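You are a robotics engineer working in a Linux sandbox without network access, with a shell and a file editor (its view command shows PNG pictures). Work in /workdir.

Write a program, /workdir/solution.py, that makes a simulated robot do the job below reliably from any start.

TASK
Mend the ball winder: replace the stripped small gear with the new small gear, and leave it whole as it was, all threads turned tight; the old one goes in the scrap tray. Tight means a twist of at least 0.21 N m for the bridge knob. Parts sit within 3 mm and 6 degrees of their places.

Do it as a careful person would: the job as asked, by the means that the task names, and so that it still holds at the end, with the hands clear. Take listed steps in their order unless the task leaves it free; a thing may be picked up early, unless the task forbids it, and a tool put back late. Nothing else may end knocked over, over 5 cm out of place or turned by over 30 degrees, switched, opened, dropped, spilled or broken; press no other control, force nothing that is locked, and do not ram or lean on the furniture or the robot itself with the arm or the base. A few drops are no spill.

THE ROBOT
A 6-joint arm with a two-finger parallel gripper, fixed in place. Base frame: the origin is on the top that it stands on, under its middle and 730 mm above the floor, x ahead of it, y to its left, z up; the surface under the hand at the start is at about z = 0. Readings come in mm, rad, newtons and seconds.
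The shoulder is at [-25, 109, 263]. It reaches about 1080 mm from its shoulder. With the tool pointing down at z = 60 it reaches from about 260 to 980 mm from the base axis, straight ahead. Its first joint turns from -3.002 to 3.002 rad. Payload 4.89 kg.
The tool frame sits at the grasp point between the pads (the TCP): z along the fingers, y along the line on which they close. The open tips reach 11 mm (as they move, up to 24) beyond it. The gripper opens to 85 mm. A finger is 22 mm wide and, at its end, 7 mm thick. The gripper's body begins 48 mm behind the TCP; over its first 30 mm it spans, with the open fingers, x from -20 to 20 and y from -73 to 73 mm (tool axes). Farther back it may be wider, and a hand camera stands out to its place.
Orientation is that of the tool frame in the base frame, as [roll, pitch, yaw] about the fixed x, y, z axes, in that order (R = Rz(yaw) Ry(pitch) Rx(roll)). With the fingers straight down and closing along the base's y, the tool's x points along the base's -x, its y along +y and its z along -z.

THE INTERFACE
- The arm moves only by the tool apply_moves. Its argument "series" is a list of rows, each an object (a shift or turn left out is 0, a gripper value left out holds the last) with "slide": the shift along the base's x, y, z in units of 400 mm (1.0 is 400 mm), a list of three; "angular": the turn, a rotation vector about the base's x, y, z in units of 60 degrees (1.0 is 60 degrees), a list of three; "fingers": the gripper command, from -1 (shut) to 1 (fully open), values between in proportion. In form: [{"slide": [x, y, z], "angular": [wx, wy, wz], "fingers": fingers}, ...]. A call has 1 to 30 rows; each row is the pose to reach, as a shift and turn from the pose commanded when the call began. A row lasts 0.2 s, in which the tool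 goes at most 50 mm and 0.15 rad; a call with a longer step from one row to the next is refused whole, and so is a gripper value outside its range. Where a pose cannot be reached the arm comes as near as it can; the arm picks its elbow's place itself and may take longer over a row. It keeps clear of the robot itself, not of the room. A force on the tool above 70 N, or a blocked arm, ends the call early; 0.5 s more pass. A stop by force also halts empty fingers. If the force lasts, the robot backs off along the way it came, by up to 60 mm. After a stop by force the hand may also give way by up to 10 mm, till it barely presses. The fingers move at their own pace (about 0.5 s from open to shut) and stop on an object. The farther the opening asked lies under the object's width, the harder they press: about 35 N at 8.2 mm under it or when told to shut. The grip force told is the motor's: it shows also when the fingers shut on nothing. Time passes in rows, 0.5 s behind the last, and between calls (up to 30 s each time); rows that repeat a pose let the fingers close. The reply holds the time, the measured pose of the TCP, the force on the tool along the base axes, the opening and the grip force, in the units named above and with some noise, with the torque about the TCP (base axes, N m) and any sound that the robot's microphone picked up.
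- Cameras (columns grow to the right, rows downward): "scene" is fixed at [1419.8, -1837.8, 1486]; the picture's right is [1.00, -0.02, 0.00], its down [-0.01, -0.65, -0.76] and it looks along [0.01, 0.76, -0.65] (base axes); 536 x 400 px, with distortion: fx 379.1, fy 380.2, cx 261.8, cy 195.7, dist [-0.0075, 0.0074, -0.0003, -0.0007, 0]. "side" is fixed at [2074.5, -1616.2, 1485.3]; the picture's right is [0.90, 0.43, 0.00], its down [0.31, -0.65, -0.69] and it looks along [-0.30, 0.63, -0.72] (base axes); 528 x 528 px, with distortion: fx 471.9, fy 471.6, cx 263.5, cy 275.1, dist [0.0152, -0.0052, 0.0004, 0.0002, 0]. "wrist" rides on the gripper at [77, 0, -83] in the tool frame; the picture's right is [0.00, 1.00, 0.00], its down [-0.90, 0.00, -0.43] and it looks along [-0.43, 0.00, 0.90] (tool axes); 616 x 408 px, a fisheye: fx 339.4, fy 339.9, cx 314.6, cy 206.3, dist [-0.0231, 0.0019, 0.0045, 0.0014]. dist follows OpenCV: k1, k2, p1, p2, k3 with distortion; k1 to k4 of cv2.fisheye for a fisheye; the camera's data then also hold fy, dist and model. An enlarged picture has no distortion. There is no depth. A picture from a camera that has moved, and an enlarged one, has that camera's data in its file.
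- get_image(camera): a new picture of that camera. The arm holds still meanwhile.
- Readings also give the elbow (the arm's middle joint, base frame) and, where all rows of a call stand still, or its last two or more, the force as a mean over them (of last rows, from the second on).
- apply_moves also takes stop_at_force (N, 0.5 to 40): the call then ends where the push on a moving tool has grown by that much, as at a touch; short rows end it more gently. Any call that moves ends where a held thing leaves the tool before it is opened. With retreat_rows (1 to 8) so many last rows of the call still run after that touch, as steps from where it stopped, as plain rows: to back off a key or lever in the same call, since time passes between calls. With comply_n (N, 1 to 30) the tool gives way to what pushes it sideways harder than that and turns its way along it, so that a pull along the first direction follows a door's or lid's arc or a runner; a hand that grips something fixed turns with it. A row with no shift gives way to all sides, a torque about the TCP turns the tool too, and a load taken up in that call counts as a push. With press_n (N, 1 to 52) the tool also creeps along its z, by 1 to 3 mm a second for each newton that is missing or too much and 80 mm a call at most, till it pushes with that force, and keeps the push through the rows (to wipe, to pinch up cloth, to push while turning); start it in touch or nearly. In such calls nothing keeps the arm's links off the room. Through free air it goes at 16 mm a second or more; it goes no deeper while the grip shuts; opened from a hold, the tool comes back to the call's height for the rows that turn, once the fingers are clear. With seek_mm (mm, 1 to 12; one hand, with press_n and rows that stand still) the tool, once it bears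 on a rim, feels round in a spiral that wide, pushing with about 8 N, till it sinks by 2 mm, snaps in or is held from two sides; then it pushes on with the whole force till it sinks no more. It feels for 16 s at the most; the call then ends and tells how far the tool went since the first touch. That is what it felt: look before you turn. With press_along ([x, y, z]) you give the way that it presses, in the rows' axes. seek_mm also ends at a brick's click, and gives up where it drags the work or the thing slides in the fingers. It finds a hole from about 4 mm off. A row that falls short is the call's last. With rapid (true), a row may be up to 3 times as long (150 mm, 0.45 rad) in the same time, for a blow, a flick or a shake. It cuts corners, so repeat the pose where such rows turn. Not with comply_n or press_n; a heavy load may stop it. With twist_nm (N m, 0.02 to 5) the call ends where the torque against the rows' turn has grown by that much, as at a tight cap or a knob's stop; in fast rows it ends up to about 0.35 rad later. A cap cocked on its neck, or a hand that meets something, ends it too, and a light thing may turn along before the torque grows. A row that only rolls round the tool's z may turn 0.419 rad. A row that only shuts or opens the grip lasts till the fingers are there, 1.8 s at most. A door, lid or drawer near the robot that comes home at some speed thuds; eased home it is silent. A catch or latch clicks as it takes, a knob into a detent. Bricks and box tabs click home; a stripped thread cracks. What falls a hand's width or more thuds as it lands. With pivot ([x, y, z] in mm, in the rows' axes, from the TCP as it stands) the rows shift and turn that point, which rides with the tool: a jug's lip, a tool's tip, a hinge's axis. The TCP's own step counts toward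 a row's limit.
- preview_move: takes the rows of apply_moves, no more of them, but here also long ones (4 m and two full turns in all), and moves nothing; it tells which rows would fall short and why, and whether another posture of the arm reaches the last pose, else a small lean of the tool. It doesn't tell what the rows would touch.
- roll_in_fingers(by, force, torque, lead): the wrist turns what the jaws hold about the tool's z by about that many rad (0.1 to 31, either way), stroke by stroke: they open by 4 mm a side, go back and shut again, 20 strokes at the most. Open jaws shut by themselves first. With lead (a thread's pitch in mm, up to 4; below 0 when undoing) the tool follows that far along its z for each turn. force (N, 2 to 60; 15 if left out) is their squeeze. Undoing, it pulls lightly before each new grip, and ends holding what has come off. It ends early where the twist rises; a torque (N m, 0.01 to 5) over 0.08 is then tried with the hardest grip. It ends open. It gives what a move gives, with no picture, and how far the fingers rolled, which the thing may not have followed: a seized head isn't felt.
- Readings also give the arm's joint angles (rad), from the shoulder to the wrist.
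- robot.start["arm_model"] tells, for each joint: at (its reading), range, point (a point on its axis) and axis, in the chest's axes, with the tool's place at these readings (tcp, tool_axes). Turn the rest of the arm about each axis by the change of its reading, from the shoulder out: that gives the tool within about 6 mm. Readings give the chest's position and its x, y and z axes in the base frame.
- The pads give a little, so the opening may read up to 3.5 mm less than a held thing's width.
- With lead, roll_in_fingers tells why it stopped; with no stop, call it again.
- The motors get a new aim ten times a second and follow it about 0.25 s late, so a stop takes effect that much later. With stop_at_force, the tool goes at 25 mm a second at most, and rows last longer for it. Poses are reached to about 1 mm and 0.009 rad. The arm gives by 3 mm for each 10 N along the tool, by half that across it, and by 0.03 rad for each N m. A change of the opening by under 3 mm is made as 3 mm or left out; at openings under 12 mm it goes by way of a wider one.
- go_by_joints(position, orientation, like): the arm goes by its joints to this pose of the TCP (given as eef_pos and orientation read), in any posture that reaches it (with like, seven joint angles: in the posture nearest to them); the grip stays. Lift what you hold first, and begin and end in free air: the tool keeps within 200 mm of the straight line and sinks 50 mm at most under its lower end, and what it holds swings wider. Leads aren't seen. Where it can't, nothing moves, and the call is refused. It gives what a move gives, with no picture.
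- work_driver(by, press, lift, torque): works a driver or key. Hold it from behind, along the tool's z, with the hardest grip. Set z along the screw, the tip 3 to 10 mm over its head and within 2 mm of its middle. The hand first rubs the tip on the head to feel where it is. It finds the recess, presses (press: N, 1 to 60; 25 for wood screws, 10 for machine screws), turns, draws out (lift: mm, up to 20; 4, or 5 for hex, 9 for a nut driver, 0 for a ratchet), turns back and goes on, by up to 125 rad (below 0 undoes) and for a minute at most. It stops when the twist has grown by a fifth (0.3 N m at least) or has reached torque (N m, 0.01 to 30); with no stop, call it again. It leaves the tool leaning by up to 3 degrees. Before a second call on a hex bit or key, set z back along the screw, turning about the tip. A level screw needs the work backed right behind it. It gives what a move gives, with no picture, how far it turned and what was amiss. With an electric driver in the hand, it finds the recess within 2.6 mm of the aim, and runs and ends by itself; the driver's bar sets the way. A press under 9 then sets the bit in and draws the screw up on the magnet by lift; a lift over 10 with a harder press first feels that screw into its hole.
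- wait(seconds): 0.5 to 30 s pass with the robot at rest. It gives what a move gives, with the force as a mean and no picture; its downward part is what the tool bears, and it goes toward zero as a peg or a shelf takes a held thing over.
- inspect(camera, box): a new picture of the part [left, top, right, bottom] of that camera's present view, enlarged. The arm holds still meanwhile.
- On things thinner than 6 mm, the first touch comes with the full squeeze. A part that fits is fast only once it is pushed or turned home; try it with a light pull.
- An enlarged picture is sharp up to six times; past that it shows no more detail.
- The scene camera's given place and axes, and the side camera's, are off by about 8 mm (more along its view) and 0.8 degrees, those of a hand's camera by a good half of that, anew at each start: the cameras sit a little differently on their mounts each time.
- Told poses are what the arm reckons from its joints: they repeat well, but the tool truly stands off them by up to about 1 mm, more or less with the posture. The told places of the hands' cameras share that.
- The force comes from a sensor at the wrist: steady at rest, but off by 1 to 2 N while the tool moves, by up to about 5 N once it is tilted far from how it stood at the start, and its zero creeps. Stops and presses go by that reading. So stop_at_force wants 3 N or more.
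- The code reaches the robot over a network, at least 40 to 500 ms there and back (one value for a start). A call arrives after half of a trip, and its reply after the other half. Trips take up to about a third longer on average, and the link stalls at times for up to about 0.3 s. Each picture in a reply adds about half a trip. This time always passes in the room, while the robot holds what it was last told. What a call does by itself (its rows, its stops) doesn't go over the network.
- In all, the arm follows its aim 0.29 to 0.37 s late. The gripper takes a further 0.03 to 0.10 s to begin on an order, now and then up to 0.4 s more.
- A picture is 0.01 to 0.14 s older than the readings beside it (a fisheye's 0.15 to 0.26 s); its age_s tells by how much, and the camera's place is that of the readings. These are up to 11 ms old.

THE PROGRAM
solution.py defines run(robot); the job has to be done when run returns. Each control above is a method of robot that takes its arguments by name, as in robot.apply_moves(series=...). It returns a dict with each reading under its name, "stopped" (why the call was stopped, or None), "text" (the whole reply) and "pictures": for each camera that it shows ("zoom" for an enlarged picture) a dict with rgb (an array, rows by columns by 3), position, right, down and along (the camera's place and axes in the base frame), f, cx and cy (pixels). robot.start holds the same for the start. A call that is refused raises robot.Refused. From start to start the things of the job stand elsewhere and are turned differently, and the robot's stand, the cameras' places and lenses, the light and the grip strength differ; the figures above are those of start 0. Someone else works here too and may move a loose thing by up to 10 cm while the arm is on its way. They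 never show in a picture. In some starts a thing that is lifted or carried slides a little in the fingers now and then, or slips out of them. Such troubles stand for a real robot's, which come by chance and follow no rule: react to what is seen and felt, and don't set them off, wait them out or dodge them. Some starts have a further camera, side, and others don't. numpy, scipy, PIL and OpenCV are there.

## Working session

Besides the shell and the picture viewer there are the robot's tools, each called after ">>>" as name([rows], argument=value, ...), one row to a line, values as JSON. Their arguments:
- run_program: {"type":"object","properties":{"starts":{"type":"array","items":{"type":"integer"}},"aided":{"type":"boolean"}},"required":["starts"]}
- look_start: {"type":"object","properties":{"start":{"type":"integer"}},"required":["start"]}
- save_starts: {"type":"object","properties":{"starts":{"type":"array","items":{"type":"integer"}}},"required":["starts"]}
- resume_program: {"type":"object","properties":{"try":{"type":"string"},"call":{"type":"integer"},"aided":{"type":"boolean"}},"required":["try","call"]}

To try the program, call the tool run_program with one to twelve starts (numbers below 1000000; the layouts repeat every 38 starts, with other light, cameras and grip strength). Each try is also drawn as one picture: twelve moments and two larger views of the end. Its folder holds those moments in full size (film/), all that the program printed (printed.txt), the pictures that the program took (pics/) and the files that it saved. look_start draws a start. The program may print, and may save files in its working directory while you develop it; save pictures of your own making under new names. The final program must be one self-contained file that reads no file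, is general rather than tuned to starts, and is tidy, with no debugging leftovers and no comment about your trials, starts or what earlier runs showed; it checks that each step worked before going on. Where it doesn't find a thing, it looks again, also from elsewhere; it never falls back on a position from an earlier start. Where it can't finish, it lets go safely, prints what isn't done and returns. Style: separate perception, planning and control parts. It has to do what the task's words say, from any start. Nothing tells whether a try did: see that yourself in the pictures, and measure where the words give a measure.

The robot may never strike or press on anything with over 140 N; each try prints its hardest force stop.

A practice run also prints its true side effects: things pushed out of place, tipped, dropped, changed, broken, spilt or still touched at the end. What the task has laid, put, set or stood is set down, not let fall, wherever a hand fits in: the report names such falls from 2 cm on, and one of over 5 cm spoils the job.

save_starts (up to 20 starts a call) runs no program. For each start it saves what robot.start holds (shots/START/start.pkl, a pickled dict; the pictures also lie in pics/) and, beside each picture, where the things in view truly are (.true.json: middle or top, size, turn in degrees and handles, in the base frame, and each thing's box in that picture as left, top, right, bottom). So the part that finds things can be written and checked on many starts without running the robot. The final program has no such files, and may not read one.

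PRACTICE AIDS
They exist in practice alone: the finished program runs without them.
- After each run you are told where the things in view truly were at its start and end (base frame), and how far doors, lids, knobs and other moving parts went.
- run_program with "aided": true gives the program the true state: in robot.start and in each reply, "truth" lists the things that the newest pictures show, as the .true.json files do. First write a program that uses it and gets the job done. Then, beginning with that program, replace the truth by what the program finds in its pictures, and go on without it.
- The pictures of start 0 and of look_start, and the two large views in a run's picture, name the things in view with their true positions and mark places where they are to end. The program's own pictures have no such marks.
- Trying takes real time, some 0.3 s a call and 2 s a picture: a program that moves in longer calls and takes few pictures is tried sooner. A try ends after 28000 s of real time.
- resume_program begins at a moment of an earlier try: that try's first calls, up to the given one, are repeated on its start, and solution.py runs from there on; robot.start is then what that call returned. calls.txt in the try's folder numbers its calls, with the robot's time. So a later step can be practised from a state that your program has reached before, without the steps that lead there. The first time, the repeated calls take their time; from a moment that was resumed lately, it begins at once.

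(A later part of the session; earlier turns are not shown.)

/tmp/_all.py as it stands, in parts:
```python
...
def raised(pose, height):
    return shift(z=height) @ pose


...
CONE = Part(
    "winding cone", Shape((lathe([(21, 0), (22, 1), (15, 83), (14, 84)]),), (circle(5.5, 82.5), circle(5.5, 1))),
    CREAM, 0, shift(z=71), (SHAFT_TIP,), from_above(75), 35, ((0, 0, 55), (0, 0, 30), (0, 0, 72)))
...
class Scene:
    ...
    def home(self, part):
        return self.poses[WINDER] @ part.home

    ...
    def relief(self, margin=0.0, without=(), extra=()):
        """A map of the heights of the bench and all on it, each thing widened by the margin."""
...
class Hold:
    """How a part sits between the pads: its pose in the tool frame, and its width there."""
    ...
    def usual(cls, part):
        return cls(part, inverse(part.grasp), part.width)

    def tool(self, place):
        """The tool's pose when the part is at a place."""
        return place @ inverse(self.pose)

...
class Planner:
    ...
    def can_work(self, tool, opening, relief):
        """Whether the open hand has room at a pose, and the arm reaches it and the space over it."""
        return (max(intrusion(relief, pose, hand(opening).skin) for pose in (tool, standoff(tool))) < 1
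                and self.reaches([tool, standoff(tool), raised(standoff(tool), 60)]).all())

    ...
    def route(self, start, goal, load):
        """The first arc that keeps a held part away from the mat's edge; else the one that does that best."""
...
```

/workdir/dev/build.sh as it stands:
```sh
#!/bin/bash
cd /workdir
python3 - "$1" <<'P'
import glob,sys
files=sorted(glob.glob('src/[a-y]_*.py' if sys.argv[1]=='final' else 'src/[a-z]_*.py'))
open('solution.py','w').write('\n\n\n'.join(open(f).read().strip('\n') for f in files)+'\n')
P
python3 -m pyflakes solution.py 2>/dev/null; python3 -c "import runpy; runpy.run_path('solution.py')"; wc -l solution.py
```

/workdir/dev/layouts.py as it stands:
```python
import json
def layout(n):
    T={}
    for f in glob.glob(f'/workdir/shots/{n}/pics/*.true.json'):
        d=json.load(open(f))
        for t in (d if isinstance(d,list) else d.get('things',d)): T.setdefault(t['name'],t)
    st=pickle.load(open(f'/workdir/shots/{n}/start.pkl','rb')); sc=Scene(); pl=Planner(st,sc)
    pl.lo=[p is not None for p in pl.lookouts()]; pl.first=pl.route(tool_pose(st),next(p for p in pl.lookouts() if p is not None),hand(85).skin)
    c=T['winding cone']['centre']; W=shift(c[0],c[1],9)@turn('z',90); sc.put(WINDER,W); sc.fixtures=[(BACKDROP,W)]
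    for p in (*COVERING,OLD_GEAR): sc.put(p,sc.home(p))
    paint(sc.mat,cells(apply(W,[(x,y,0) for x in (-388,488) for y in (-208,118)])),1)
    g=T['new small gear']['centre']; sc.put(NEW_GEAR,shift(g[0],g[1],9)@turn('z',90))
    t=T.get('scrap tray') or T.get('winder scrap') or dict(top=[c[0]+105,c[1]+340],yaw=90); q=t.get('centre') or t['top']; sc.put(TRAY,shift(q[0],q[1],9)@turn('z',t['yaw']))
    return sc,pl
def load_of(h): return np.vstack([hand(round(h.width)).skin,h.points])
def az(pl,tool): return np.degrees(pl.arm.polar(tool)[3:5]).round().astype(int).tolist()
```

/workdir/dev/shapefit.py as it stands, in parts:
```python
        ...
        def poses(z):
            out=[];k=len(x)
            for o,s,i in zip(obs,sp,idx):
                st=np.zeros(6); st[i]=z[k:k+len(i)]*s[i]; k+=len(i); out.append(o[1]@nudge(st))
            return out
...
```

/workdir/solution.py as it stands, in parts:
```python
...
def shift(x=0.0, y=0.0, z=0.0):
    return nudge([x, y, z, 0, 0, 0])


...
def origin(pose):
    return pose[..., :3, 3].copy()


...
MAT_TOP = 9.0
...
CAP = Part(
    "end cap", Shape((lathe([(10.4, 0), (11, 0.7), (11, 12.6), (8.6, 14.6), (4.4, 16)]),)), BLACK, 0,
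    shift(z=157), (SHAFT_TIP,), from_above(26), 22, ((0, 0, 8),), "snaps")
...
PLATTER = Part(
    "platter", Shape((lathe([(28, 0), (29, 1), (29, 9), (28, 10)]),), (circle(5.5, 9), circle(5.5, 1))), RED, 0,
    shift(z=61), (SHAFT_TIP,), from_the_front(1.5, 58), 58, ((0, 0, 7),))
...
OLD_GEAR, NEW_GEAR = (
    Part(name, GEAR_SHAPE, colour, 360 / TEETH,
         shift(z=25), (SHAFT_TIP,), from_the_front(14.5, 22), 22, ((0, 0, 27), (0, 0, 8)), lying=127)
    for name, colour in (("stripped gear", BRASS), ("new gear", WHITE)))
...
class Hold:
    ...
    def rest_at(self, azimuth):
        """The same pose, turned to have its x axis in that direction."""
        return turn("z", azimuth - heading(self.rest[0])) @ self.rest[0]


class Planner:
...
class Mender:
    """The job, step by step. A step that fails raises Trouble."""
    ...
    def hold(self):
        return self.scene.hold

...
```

>>> run_program(starts=[249,257])

```text
start 249: the program ran to its end; ended at 1354 s after 613 calls; force stops 0; side effects: none; picture: runs/056_start249/film.png
truly, at the start (base frame, mm): wooden gear middle [265.0, 525.0, 58.0], turned 90.0 degrees; new small gear middle [435.0, 379.0, 27.0], turned 24.0 degrees; gear bridge middle [265.0, 486.0, 61.0], turned 90.0 degrees; platter middle [265.0, 430.0, 75.0], turned 90.0 degrees; winding cone middle [265.0, 430.0, 122.0], turned 90.0 degrees; bridge knob middle [265.0, 362.0, 75.0], turned 90.0 degrees; bridge knob middle [265.0, 610.0, 75.0], turned 90.0 degrees; winder crank middle [288.0, 525.0, 95.0], turned 90.0 degrees; end cap middle [265.0, 430.0, 174.0], turned 90.0 degrees; stripped small gear middle [265.0, 430.0, 52.0], turned 90.0 degrees; winder scrap top [370.0, 770.0, 13.0], turned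 90.0 degrees; ball winder leaflet middle [7.0, 480.0, 213.0], turned 90.0 degrees; ball winder base middle [265.0, 475.0, 93.0], turned 90.0 degrees; ball winder kit board middle [310.0, 480.0, 5.0], turned 90.0 degrees
truly, at the end (base frame, mm): wooden gear middle [264.0, 524.0, 58.0], turned 90.0 degrees; new small gear middle [263.0, 429.0, 52.0], turned 25.0 degrees; gear bridge middle [264.0, 485.0, 61.0], turned 90.0 degrees; platter middle [263.0, 430.0, 75.0], turned 75.0 degrees; winding cone middle [263.0, 430.0, 122.0], turned 90.0 degrees; bridge knob middle [263.0, 361.0, 75.0], turned -180.0 degrees; bridge knob middle [264.0, 609.0, 75.0], turned -178.0 degrees; winder crank middle [287.0, 524.0, 95.0], turned 90.0 degrees; end cap middle [264.0, 429.0, 174.0], turned 90.0 degrees; stripped small gear middle [370.0, 770.0, 31.0], turned 50.0 degrees; winder scrap top [370.0, 770.0, 13.0], turned 90.0 degrees; ball winder base middle [264.0, 474.0, 93.0], turned 90.0 degrees; ball winder kit board middle [310.0, 480.0, 5.0], turned 90.0 degrees; ball winder leaflet middle [7.0, 480.0, 213.0], turned 90.0 degrees; scrap tray middle [370.0, 770.0, 23.0], turned 90.0 degrees
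The winder is mended.

start 257: the program ran to its end; ended at 1538 s after 686 calls; force stops 0; side effects: none; picture: runs/056_start257/film.png
truly, at the start (base frame, mm): wooden gear middle [265.0, 525.0, 58.0], turned 90.0 degrees; new small gear middle [319.0, 270.0, 27.0], turned -21.0 degrees; gear bridge middle [265.0, 486.0, 61.0], turned 90.0 degrees; platter middle [265.0, 430.0, 75.0], turned 90.0 degrees; winding cone middle [265.0, 430.0, 122.0], turned 90.0 degrees; bridge knob middle [265.0, 362.0, 75.0], turned 90.0 degrees; bridge knob middle [265.0, 610.0, 75.0], turned 90.0 degrees; winder crank middle [288.0, 525.0, 95.0], turned 90.0 degrees; stripped small gear middle [265.0, 430.0, 52.0], turned 90.0 degrees; winder scrap top [370.0, 770.0, 13.0], turned 90.0 degrees; ball winder leaflet middle [8.0, 480.0, 213.0], turned 91.0 degrees; ball winder base middle [265.0, 475.0, 93.0], turned 90.0 degrees
truly, at the end (base frame, mm): wooden gear middle [265.0, 523.0, 58.0], turned 90.0 degrees; new small gear middle [264.0, 428.0, 52.0], turned -41.0 degrees; gear bridge middle [265.0, 484.0, 61.0], turned 90.0 degrees; platter middle [265.0, 428.0, 75.0], turned 90.0 degrees; winding cone middle [264.0, 429.0, 122.0], turned 89.0 degrees; bridge knob middle [264.0, 360.0, 75.0], turned 82.0 degrees; bridge knob middle [266.0, 608.0, 75.0], turned 125.0 degrees; winder crank middle [288.0, 523.0, 95.0], turned 90.0 degrees; end cap middle [264.0, 428.0, 174.0], turned 90.0 degrees; stripped small gear middle [370.0, 770.0, 31.0], turned 50.0 degrees; winder scrap top [371.0, 770.0, 13.0], turned 90.0 degrees; ball winder base middle [265.0, 473.0, 93.0], turned 90.0 degrees; ball winder kit board middle [311.0, 480.0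, 5.0], turned 90.0 degrees; ball winder leaflet middle [8.0, 480.0, 213.0], turned 91.0 degrees; scrap tray middle [371.0, 770.0, 23.0], turned 90.0 degrees
new gear: it has to be set down and taken anew
gear bridge: it slipped from the fingers
The winder is mended.
```

```bash
cd /workdir && cat dev/sum.sh; grep -n -i "platter" runs/056_start249/log.txt | cut -c1-200 | head -30; grep -n -i "platter" runs/056_start257/log.txt | cut -c1-200 | head -30
```

```text
#!/bin/bash
# sum.sh RUNPREFIX : troubles of each start
cd /workdir; rm -rf runs/$1*/pics
for r in runs/$1*; do echo "== $r $(tail -1 $r/log.txt)"; grep -E 'TROUBLE|INJECTED|PINCH' $r/log.txt | sed 's/  */ /g; s/; the commanded.*<-/ <-/' | cut -c1-${2:-150} | head -${3:-30}; done
73:[79 175s] TAKE platter 
74:[79 175s]   grasp platter [273.4 429.7  91.9] [-0. 55.] w 58 rest lean 0 usual
77:[81 178s]   onpost v_0081 platter 0.90 [-0.  -0.   0.1  0.   0.   0. ] at [265.4 430.   75.1] lean 0.0 (no truth)
80:[85 184s]   sight v_0085 platter 0.95 moved [-0.1  0.1 -0.1] at [265.3 430.1  75. ] lean 0.0 (no truth)
84:[90 194s]   inhand v_0090 platter 0.96 slid [-0.   1.   0.2 -0.2  0.1  0. ] at [265.  430.6 196.1] lean 0.2 (no truth)
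85:[90 194s] PARK platter
86:[90 194s]   spot platter [284.  248.    9.1] lean 0 hand [-15.  55.]
89:[94 204s]   inhand v_0094 platter 0.95 slid [ 0.2 -0.1  0.2 -0.1  0.  -0. ] at [283.6 248.   32.2] lean 0.3 (no truth)
94:[99 213s]   sight v_0099 platter 0.97 moved [ 0.3 -0.5 -0.3] at [284.3 247.5  13.7] lean 0.0 (no truth)
569:[538 1209s] TAKE platter 
570:[538 1209s]   grasp platter [293.  247.5  30.5] [-0.2 55. ] w 58 rest lean 0 usual
573:[541 1219s]   sight v_0541 platter 0.95 moved [-0.1 -0.  -0. ] at [284.2 247.5  13.7] lean 0.0 (no truth)
576:[545 1224s]   sight v_0545 platter 1.00 moved [0.6 0.3 0.2] at [284.8 247.7  13.9] lean 0.0 (no truth)
580:[550 1231s]   inhand v_0550 platter 0.98 slid [ 0.3  0.6  0.6 -0.   0.2 -0. ] at [284.1 248.3  28.7] lean 0.2 (no truth)
581:[550 1231s] PUT_ON platter
583:[553 1236s]   inhand v_0553 platter 0.98 slid [-0.1  0.1 -0.2  0.   0.1 -0. ] at [263.5 428.7 195.7] lean 0.2 (no truth)
586:[554 1238s] SLIDE_ON 2.0 platter
595:[562 1259s]   onpost v_0562 platter 0.92 [ 0.1  0.3 -0.1  0.   0.   0. ] at [263.2 429.8  75. ] lean 0.0 (no truth)
71:[79 172s] TAKE platter 
72:[79 172s]   grasp platter [273.9 429.5  92.4] [-0.1 55. ] w 58 rest lean 0 usual
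75:[81 176s]   onpost v_0081 platter 0.90 [-0.2  0.1 -0.1  0.   0.   0. ] at [265.6 429.7  75.4] lean 0.0 (no truth)
78:[85 182s]   sight v_0085 platter 0.94 moved [0.4 0.3 0.3] at [266.  430.   75.7] lean 0.0 (no truth)
82:[90 193s]   inhand v_0090 platter 0.98 slid [ 0.3 -0.1  0.4 -0.1  0.1  0. ] at [265.4 429.8 195.9] lean 0.1 (no truth)
83:[90 193s] PARK platter
84:[90 193s]   spot platter [404.  200.    9.1] lean 0 hand [-0. 55.]
87:[94 203s]   inhand v_0094 platter 0.97 slid [-0.3  0.3  0.3 -0.1  0.1  0. ] at [404.2 200.3  31.5] lean 0.4 (no truth)
92:[99 213s]   sight v_0099 platter 0.95 moved [-0.5 -0.4  0.1] at [403.5 199.6  14.1] lean 0.0 (no truth)
635:[608 1388s] TAKE platter 
636:[608 1388s]   grasp platter [412.2 199.5  30.9] [-0.4 55. ] w 58 rest lean 0 usual
639:[611 1398s]   sight v_0611 platter 0.95 moved [ 0.5 -0.  -0.1] at [404.  199.6  14.1] lean 0.0 (no truth)
642:[615 1403s]   sight v_0615 platter 1.00 moved [0.7 0.2 0.7] at [404.7 199.7  14.8] lean 0.0 (no truth)
646:[620 1410s]   inhand v_0620 platter 0.97 slid [ 0.4  0.5  0.1 -0.   0.4 -0. ] at [404.6 200.3  29.2] lean 0.1 (no truth)
647:[620 1410s] PUT_ON platter
649:[623 1415s]   inhand v_0623 platter 0.99 slid [ 0.1 -0.1 -0.   0.   0.1 -0. ] at [264.1 427.5 197.2] lean 0.2 (no truth)
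652:[624 1417s] SLIDE_ON 2.0 platter
661:[632 1439s]   onpost v_0632 platter 0.92 [-0.3 -0.2 -0.1  0.   0.   0. ] at [265.4 428.2  75.6] lean 0.0 (no truth)
```

```bash
cd /workdir && dev/build.sh && cat >> solution.py <<'E'


_parking = Planner.parking
_forced = {PLATTER: [(190, 145)], CAP: [(330, 95)]}


def _force(s, hold):
    if _forced.get(hold.part):
        return shift(*_forced[hold.part][0], MAT_TOP) @ hold.rest_at(s.along)
    return _parking(s, hold)


Planner.parking = _force
_sd = Mender.set_down


def _set_down(m, place):
    _forced.pop(m.hold.part, None)
    _sd(m, place)


Mender.set_down = _set_down
_forced.pop(CAP)
_steps = Mender.steps
Mender.steps = lambda m: _steps(m)[:4] + _steps(m)[-4:-1]
E
python3 -c "import runpy; runpy.run_path('solution.py')"; rm -rf runs/056*/pics
```

```text
2053 solution.py
```

>>> run_program(starts=[249,257])

```text
start 249: the program ran to its end; ended at 213 s after 95 calls; force stops 0; side effects: none; picture: runs/057_start249/film.png
truly, at the start (base frame, mm): wooden gear middle [265.0, 525.0, 58.0], turned 90.0 degrees; new small gear middle [435.0, 379.0, 27.0], turned 24.0 degrees; gear bridge middle [265.0, 486.0, 61.0], turned 90.0 degrees; platter middle [265.0, 430.0, 75.0], turned 90.0 degrees; winding cone middle [265.0, 430.0, 122.0], turned 90.0 degrees; bridge knob middle [265.0, 362.0, 75.0], turned 90.0 degrees; bridge knob middle [265.0, 610.0, 75.0], turned 90.0 degrees; winder crank middle [288.0, 525.0, 95.0], turned 90.0 degrees; end cap middle [265.0, 430.0, 174.0], turned 90.0 degrees; stripped small gear middle [265.0, 430.0, 52.0], turned 90.0 degrees; winder scrap top [370.0, 770.0, 13.0], turned 90.0 degrees; ball winder leaflet middle [7.0, 480.0, 213.0], turned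 90.0 degrees; ball winder base middle [265.0, 475.0, 93.0], turned 90.0 degrees; ball winder kit board middle [310.0, 480.0, 5.0], turned 90.0 degrees
truly, at the end (base frame, mm): wooden gear middle [265.0, 525.0, 58.0], turned 90.0 degrees; new small gear middle [435.0, 379.0, 27.0], turned 24.0 degrees; gear bridge middle [265.0, 486.0, 61.0], turned 90.0 degrees; platter middle [265.0, 430.0, 75.0], turned 89.0 degrees; winding cone middle [248.0, 703.0, 51.0], turned 90.0 degrees; bridge knob middle [265.0, 362.0, 75.0], turned 90.0 degrees; bridge knob middle [265.0, 610.0, 75.0], turned 90.0 degrees; winder crank middle [288.0, 525.0, 95.0], turned 90.0 degrees; end cap middle [392.0, 476.0, 17.0], turned 90.0 degrees; stripped small gear middle [265.0, 430.0, 52.0], turned 90.0 degrees; winder scrap top [370.0, 770.0, 13.0], turned 90.0 degrees; ball winder base middle [265.0, 475.0, 93.0], turned 90.0 degrees; ball winder kit board middle [310.0, 480.0, 5.0], turned 90.0 degrees; ball winder leaflet middle [7.0, 480.0, 213.0], turned 90.0 degrees; scrap tray middle [370.0, 770.0, 23.0], turned 90.0 degrees
platter: the arm finds no way there
platter: the arm finds no way there
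platter: the arm finds no way there
platter: the arm finds no way there
platter: the arm finds no way there
platter: the arm finds no way there
platter: the arm finds no way there
platter: the arm finds no way there
platter: the arm finds no way there
platter: the arm finds no way there
Stopped, because the platter could not be moved. Not done: take off the platter, put on the platter, put on the winding cone, put on the end cap.

start 257: the program ran to its end; ended at 215 s after 95 calls; force stops 0; side effects: none; picture: runs/057_start257/film.png
truly, at the start (base frame, mm): wooden gear middle [265.0, 525.0, 58.0], turned 90.0 degrees; new small gear middle [319.0, 270.0, 27.0], turned -21.0 degrees; gear bridge middle [265.0, 486.0, 61.0], turned 90.0 degrees; platter middle [265.0, 430.0, 75.0], turned 90.0 degrees; winding cone middle [265.0, 430.0, 122.0], turned 90.0 degrees; bridge knob middle [265.0, 362.0, 75.0], turned 90.0 degrees; bridge knob middle [265.0, 610.0, 75.0], turned 90.0 degrees; winder crank middle [288.0, 525.0, 95.0], turned 90.0 degrees; stripped small gear middle [265.0, 430.0, 52.0], turned 90.0 degrees; winder scrap top [370.0, 770.0, 13.0], turned 90.0 degrees; ball winder leaflet middle [8.0, 480.0, 213.0], turned 91.0 degrees; ball winder base middle [265.0, 475.0, 93.0], turned 90.0 degrees
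truly, at the end (base frame, mm): wooden gear middle [265.0, 525.0, 58.0], turned 90.0 degrees; new small gear middle [319.0, 270.0, 27.0], turned -21.0 degrees; gear bridge middle [265.0, 486.0, 61.0], turned 90.0 degrees; platter middle [265.0, 429.0, 75.0], turned 90.0 degrees; winding cone middle [283.0, 680.0, 51.0], turned 90.0 degrees; bridge knob middle [265.0, 362.0, 75.0], turned 90.0 degrees; bridge knob middle [265.0, 610.0, 75.0], turned 90.0 degrees; winder crank middle [288.0, 525.0, 95.0], turned 90.0 degrees; end cap middle [224.0, 692.0, 17.0], turned 111.0 degrees; stripped small gear middle [265.0, 430.0, 52.0], turned 90.0 degrees; winder scrap top [370.0, 770.0, 13.0], turned 90.0 degrees; ball winder base middle [265.0, 475.0, 93.0], turned 90.0 degrees; ball winder kit board middle [310.0, 480.0, 5.0], turned 90.0 degrees; ball winder leaflet middle [8.0, 480.0, 213.0], turned 91.0 degrees; scrap tray middle [370.0, 770.0, 23.0], turned 90.0 degrees
platter: the arm finds no way there
platter: the arm finds no way there
platter: the arm finds no way there
platter: the arm finds no way there
platter: the arm finds no way there
platter: the arm finds no way there
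platter: the arm finds no way there
platter: the arm finds no way there
platter: the arm finds no way there
platter: the arm finds no way there
Stopped, because the platter could not be moved. Not done: take off the platter, put on the platter, put on the winding cone, put on the end cap.
```

```bash
cd /workdir && export OMP_NUM_THREADS=1; rm -rf runs/057*/pics; cat > /tmp/e8.py <<'E'
exec(open('/workdir/dev/lib.py').read()); exec(open('/workdir/dev/layouts.py').read())
sc,pl=layout(21); h=Hold.usual(PLATTER)
for q in (CAP,CONE,PLATTER): sc.poses.pop(q,None)
for xy in ((190,145),(206,158),(226,138),(200,110)):
    row=[]
    for yaw in (0,-15,15,-40,40,-65,65,90):
        place=shift(*xy,9)@h.rest_at(pl.along+yaw)
        try:
            pl.route(h.tool(raised(sc.home(PLATTER),121)),h.tool(raised(place,18)),load_of(h)); r='R'
        except Trouble: r='-'
        row.append((yaw,r,bool(pl.can_work(h.tool(place),h.opening,sc.relief(2)))))
    print(xy,row)
E
python3 /tmp/e8.py
```

```text
(190, 145) [(0, '-', False), (-15, '-', False), (15, 'R', True), (-40, '-', False), (40, 'R', True), (-65, '-', False), (65, 'R', False), (90, '-', False)]
(206, 158) [(0, 'R', True), (-15, 'R', True), (15, 'R', True), (-40, '-', False), (40, 'R', True), (-65, '-', False), (65, 'R', False), (90, 'R', False)]
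(226, 138) [(0, 'R', True), (-15, 'R', True), (15, 'R', True), (-40, '-', True), (40, 'R', True), (-65, '-', False), (65, 'R', False), (90, 'R', False)]
(200, 110) [(0, '-', False), (-15, '-', False), (15, '-', False), (-40, '-', False), (40, 'R', True), (-65, '-', False), (65, '-', False), (90, '-', False)]
```

```bash
cd /workdir && python3 - <<'E'
s=open('solution.py').read()
s=s.replace("_forced = {PLATTER: [(190, 145)], CAP: [(330, 95)]}","_forced = {PLATTER: 1, CAP: 1}")
s=s.replace("return shift(*_forced[hold.part][0], MAT_TOP) @ hold.rest_at(s.along)","near = origin(s.scene.poses[NEW_GEAR])[0] > 400\n        return shift(*((190, 145) if near else (206, 158)), MAT_TOP) @ hold.rest_at(s.along + 15 * near)")
open('solution.py','w').write(s)
E
python3 -c "import runpy; runpy.run_path('solution.py')"; tail -28 solution.py
```

```text
    except SystemExit: pass
    log('cpu', time.process_time() - t)


_parking = Planner.parking
_forced = {PLATTER: 1, CAP: 1}


def _force(s, hold):
    if _forced.get(hold.part):
        near = origin(s.scene.poses[NEW_GEAR])[0] > 400
        return shift(*((190, 145) if near else (206, 158)), MAT_TOP) @ hold.rest_at(s.along + 15 * near)
    return _parking(s, hold)


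Planner.parking = _force
_sd = Mender.set_down


def _set_down(m, place):
    _forced.pop(m.hold.part, None)
    _sd(m, place)


Mender.set_down = _set_down
_forced.pop(CAP)
_steps = Mender.steps
Mender.steps = lambda m: _steps(m)[:4] + _steps(m)[-4:-1]
```

>>> run_program(starts=[249,257])

```text
start 249: the program ran to its end; ended at 351 s after 170 calls; force stops 0; side effects: none; picture: runs/058_start249/film.png
truly, at the start (base frame, mm): wooden gear middle [265.0, 525.0, 58.0], turned 90.0 degrees; new small gear middle [435.0, 379.0, 27.0], turned 24.0 degrees; gear bridge middle [265.0, 486.0, 61.0], turned 90.0 degrees; platter middle [265.0, 430.0, 75.0], turned 90.0 degrees; winding cone middle [265.0, 430.0, 122.0], turned 90.0 degrees; bridge knob middle [265.0, 362.0, 75.0], turned 90.0 degrees; bridge knob middle [265.0, 610.0, 75.0], turned 90.0 degrees; winder crank middle [288.0, 525.0, 95.0], turned 90.0 degrees; end cap middle [265.0, 430.0, 174.0], turned 90.0 degrees; stripped small gear middle [265.0, 430.0, 52.0], turned 90.0 degrees; winder scrap top [370.0, 770.0, 13.0], turned 90.0 degrees; ball winder leaflet middle [7.0, 480.0, 213.0], turned 90.0 degrees; ball winder base middle [265.0, 475.0, 93.0], turned 90.0 degrees; ball winder kit board middle [310.0, 480.0, 5.0], turned 90.0 degrees
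truly, at the end (base frame, mm): wooden gear middle [265.0, 525.0, 58.0], turned 90.0 degrees; new small gear middle [435.0, 379.0, 27.0], turned 24.0 degrees; gear bridge middle [265.0, 486.0, 61.0], turned 90.0 degrees; platter middle [265.0, 430.0, 75.0], turned 89.0 degrees; winding cone middle [265.0, 430.0, 122.0], turned 90.0 degrees; bridge knob middle [265.0, 362.0, 75.0], turned 90.0 degrees; bridge knob middle [265.0, 610.0, 75.0], turned 90.0 degrees; winder crank middle [288.0, 525.0, 95.0], turned 90.0 degrees; end cap middle [265.0, 430.0, 174.0], turned 89.0 degrees; stripped small gear middle [265.0, 430.0, 52.0], turned 90.0 degrees; winder scrap top [370.0, 770.0, 13.0], turned 90.0 degrees; ball winder base middle [265.0, 475.0, 93.0], turned 90.0 degrees; ball winder kit board middle [310.0, 480.0, 5.0], turned 90.0 degrees; ball winder leaflet middle [7.0, 480.0, 213.0], turned 90.0 degrees; scrap tray middle [370.0, 770.0, 23.0], turned 90.0 degrees
The winder is mended.

start 257: the program ran to its end; ended at 349 s after 170 calls; force stops 0; side effects: none; picture: runs/058_start257/film.png
truly, at the start (base frame, mm): wooden gear middle [265.0, 525.0, 58.0], turned 90.0 degrees; new small gear middle [319.0, 270.0, 27.0], turned -21.0 degrees; gear bridge middle [265.0, 486.0, 61.0], turned 90.0 degrees; platter middle [265.0, 430.0, 75.0], turned 90.0 degrees; winding cone middle [265.0, 430.0, 122.0], turned 90.0 degrees; bridge knob middle [265.0, 362.0, 75.0], turned 90.0 degrees; bridge knob middle [265.0, 610.0, 75.0], turned 90.0 degrees; winder crank middle [288.0, 525.0, 95.0], turned 90.0 degrees; stripped small gear middle [265.0, 430.0, 52.0], turned 90.0 degrees; winder scrap top [370.0, 770.0, 13.0],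 turned 90.0 degrees; ball winder leaflet middle [8.0, 480.0, 213.0], turned 91.0 degrees; ball winder base middle [265.0, 475.0, 93.0], turned 90.0 degrees
truly, at the end (base frame, mm): wooden gear middle [265.0, 525.0, 58.0], turned 90.0 degrees; new small gear middle [319.0, 270.0, 27.0], turned -21.0 degrees; gear bridge middle [265.0, 486.0, 61.0], turned 90.0 degrees; platter middle [266.0, 430.0, 75.0], turned 89.0 degrees; winding cone middle [265.0, 430.0, 122.0], turned 91.0 degrees; bridge knob middle [265.0, 362.0, 75.0], turned 90.0 degrees; bridge knob middle [265.0, 610.0, 75.0], turned 90.0 degrees; winder crank middle [288.0, 525.0, 95.0], turned 90.0 degrees; end cap middle [265.0, 430.0, 174.0], turned 89.0 degrees; stripped small gear middle [265.0, 430.0, 52.0], turned 90.0 degrees; winder scrap top [370.0, 770.0, 13.0], turned 90.0 degrees; ball winder base middle [265.0, 475.0, 93.0], turned 90.0 degrees; ball winder kit board middle [310.0, 480.0, 5.0], turned 90.0 degrees; ball winder leaflet middle [8.0, 480.0, 213.0], turned 91.0 degrees; scrap tray middle [370.0, 770.0, 23.0], turned 90.0 degrees
The winder is mended.
```

```bash
cd /workdir && grep -h -E "spot platter|grasp platter|TROUBLE" runs/058*/log.txt | cut -c1-150; grep -h -E "sight v_.* platter" runs/058*/log.txt | cut -c1-130; rm -rf runs/058*/pics; dev/build.sh final; cp solution.py /tmp/final_v6.py; awk 'length>120' solution.py | wc -l; grep -n -i -E "debug|log\(|pickle|open\(" solution.py; sed -n 1,30p solution.py
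```

```text
[79 177s]   grasp platter [273.7 430.1  91.6] [-0. 55.] w 58 rest lean 0 usual
[99 216s]   grasp platter [198.2 146.8  30.5] [15. 55.] w 58 rest lean 0 usual
[79 171s]   grasp platter [273.7 429.4  91.6] [-0. 55.] w 58 rest lean 0 usual
[99 210s]   grasp platter [214.5 157.8  30.7] [-0. 55.] w 58 rest lean 0 usual
[85 187s]   sight v_0085 platter 0.96 moved [ 0.1  0.4 -0.2] at [265.5 430.9  74.8] lean 0.0 (no truth)
[99 216s]   sight v_0099 platter 0.98 moved [-0.2 -0.5 -0.2] at [189.8 144.5  13.8] lean 0.0 (no truth)
[102 222s]   sight v_0102 platter 0.98 moved [ 0.2 -0.3 -0.2] at [190.  144.2  13.6] lean 0.0 (no truth)
[106 228s]   sight v_0106 platter 1.00 moved [-0.2  0.5  0.1] at [189.8 144.7  13.7] lean 0.0 (no truth)
[85 181s]   sight v_0085 platter 0.94 moved [0.2 0.3 0.1] at [265.5 429.6  75.5] lean 0.0 (no truth)
[99 210s]   sight v_0099 platter 0.97 moved [-0.2 -0.2 -0. ] at [205.8 157.8  14. ] lean 0.0 (no truth)
[102 217s]   sight v_0102 platter 0.93 moved [-0.2 -0.4 -0. ] at [205.6 157.4  14. ] lean 0.0 (no truth)
[106 223s]   sight v_0106 platter 1.00 moved [0.8 0.2 0.3] at [206.5 157.6  14.3] lean 0.0 (no truth)
1967 solution.py
0
472:        red, green, blue = cv2.split(np.log(cv2.GaussianBlur(np.float32(self.rgb), (0, 0), 1.3) + 4))
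"""Mend the ball winder: swap its stripped small gear for the new one.

The file has five parts: geometry, the shapes of the things, perception, planning and control.
Lengths are in mm and forces in N. A pose is a 4 x 4 matrix in the robot's base frame.
"""
from contextlib import suppress
from dataclasses import dataclass, replace
from functools import cached_property, lru_cache, partial
from itertools import chain, islice, product

import cv2
import numpy as np
from scipy.spatial import ConvexHull
from scipy.spatial.transform import Rotation

# ======================================================================================
# Geometry
# ======================================================================================

UP = np.array([0.0, 0.0, 1.0])
LEVEL = np.eye(4)
DOWN = np.diag([-1.0, 1.0, -1.0, 1.0])
EXACT, ROUGH = 0.15, 2.0   # how well a solid is known; the outline of a rough one is not fitted
UPRIGHT = 6.0   # a thing that leans by fewer degrees counts as upright
RANDOM = np.random.default_rng(0)


def unit(vectors):
    return vectors / (np.linalg.norm(vectors, axis=-1, keepdims=True) + 1e-12)
```

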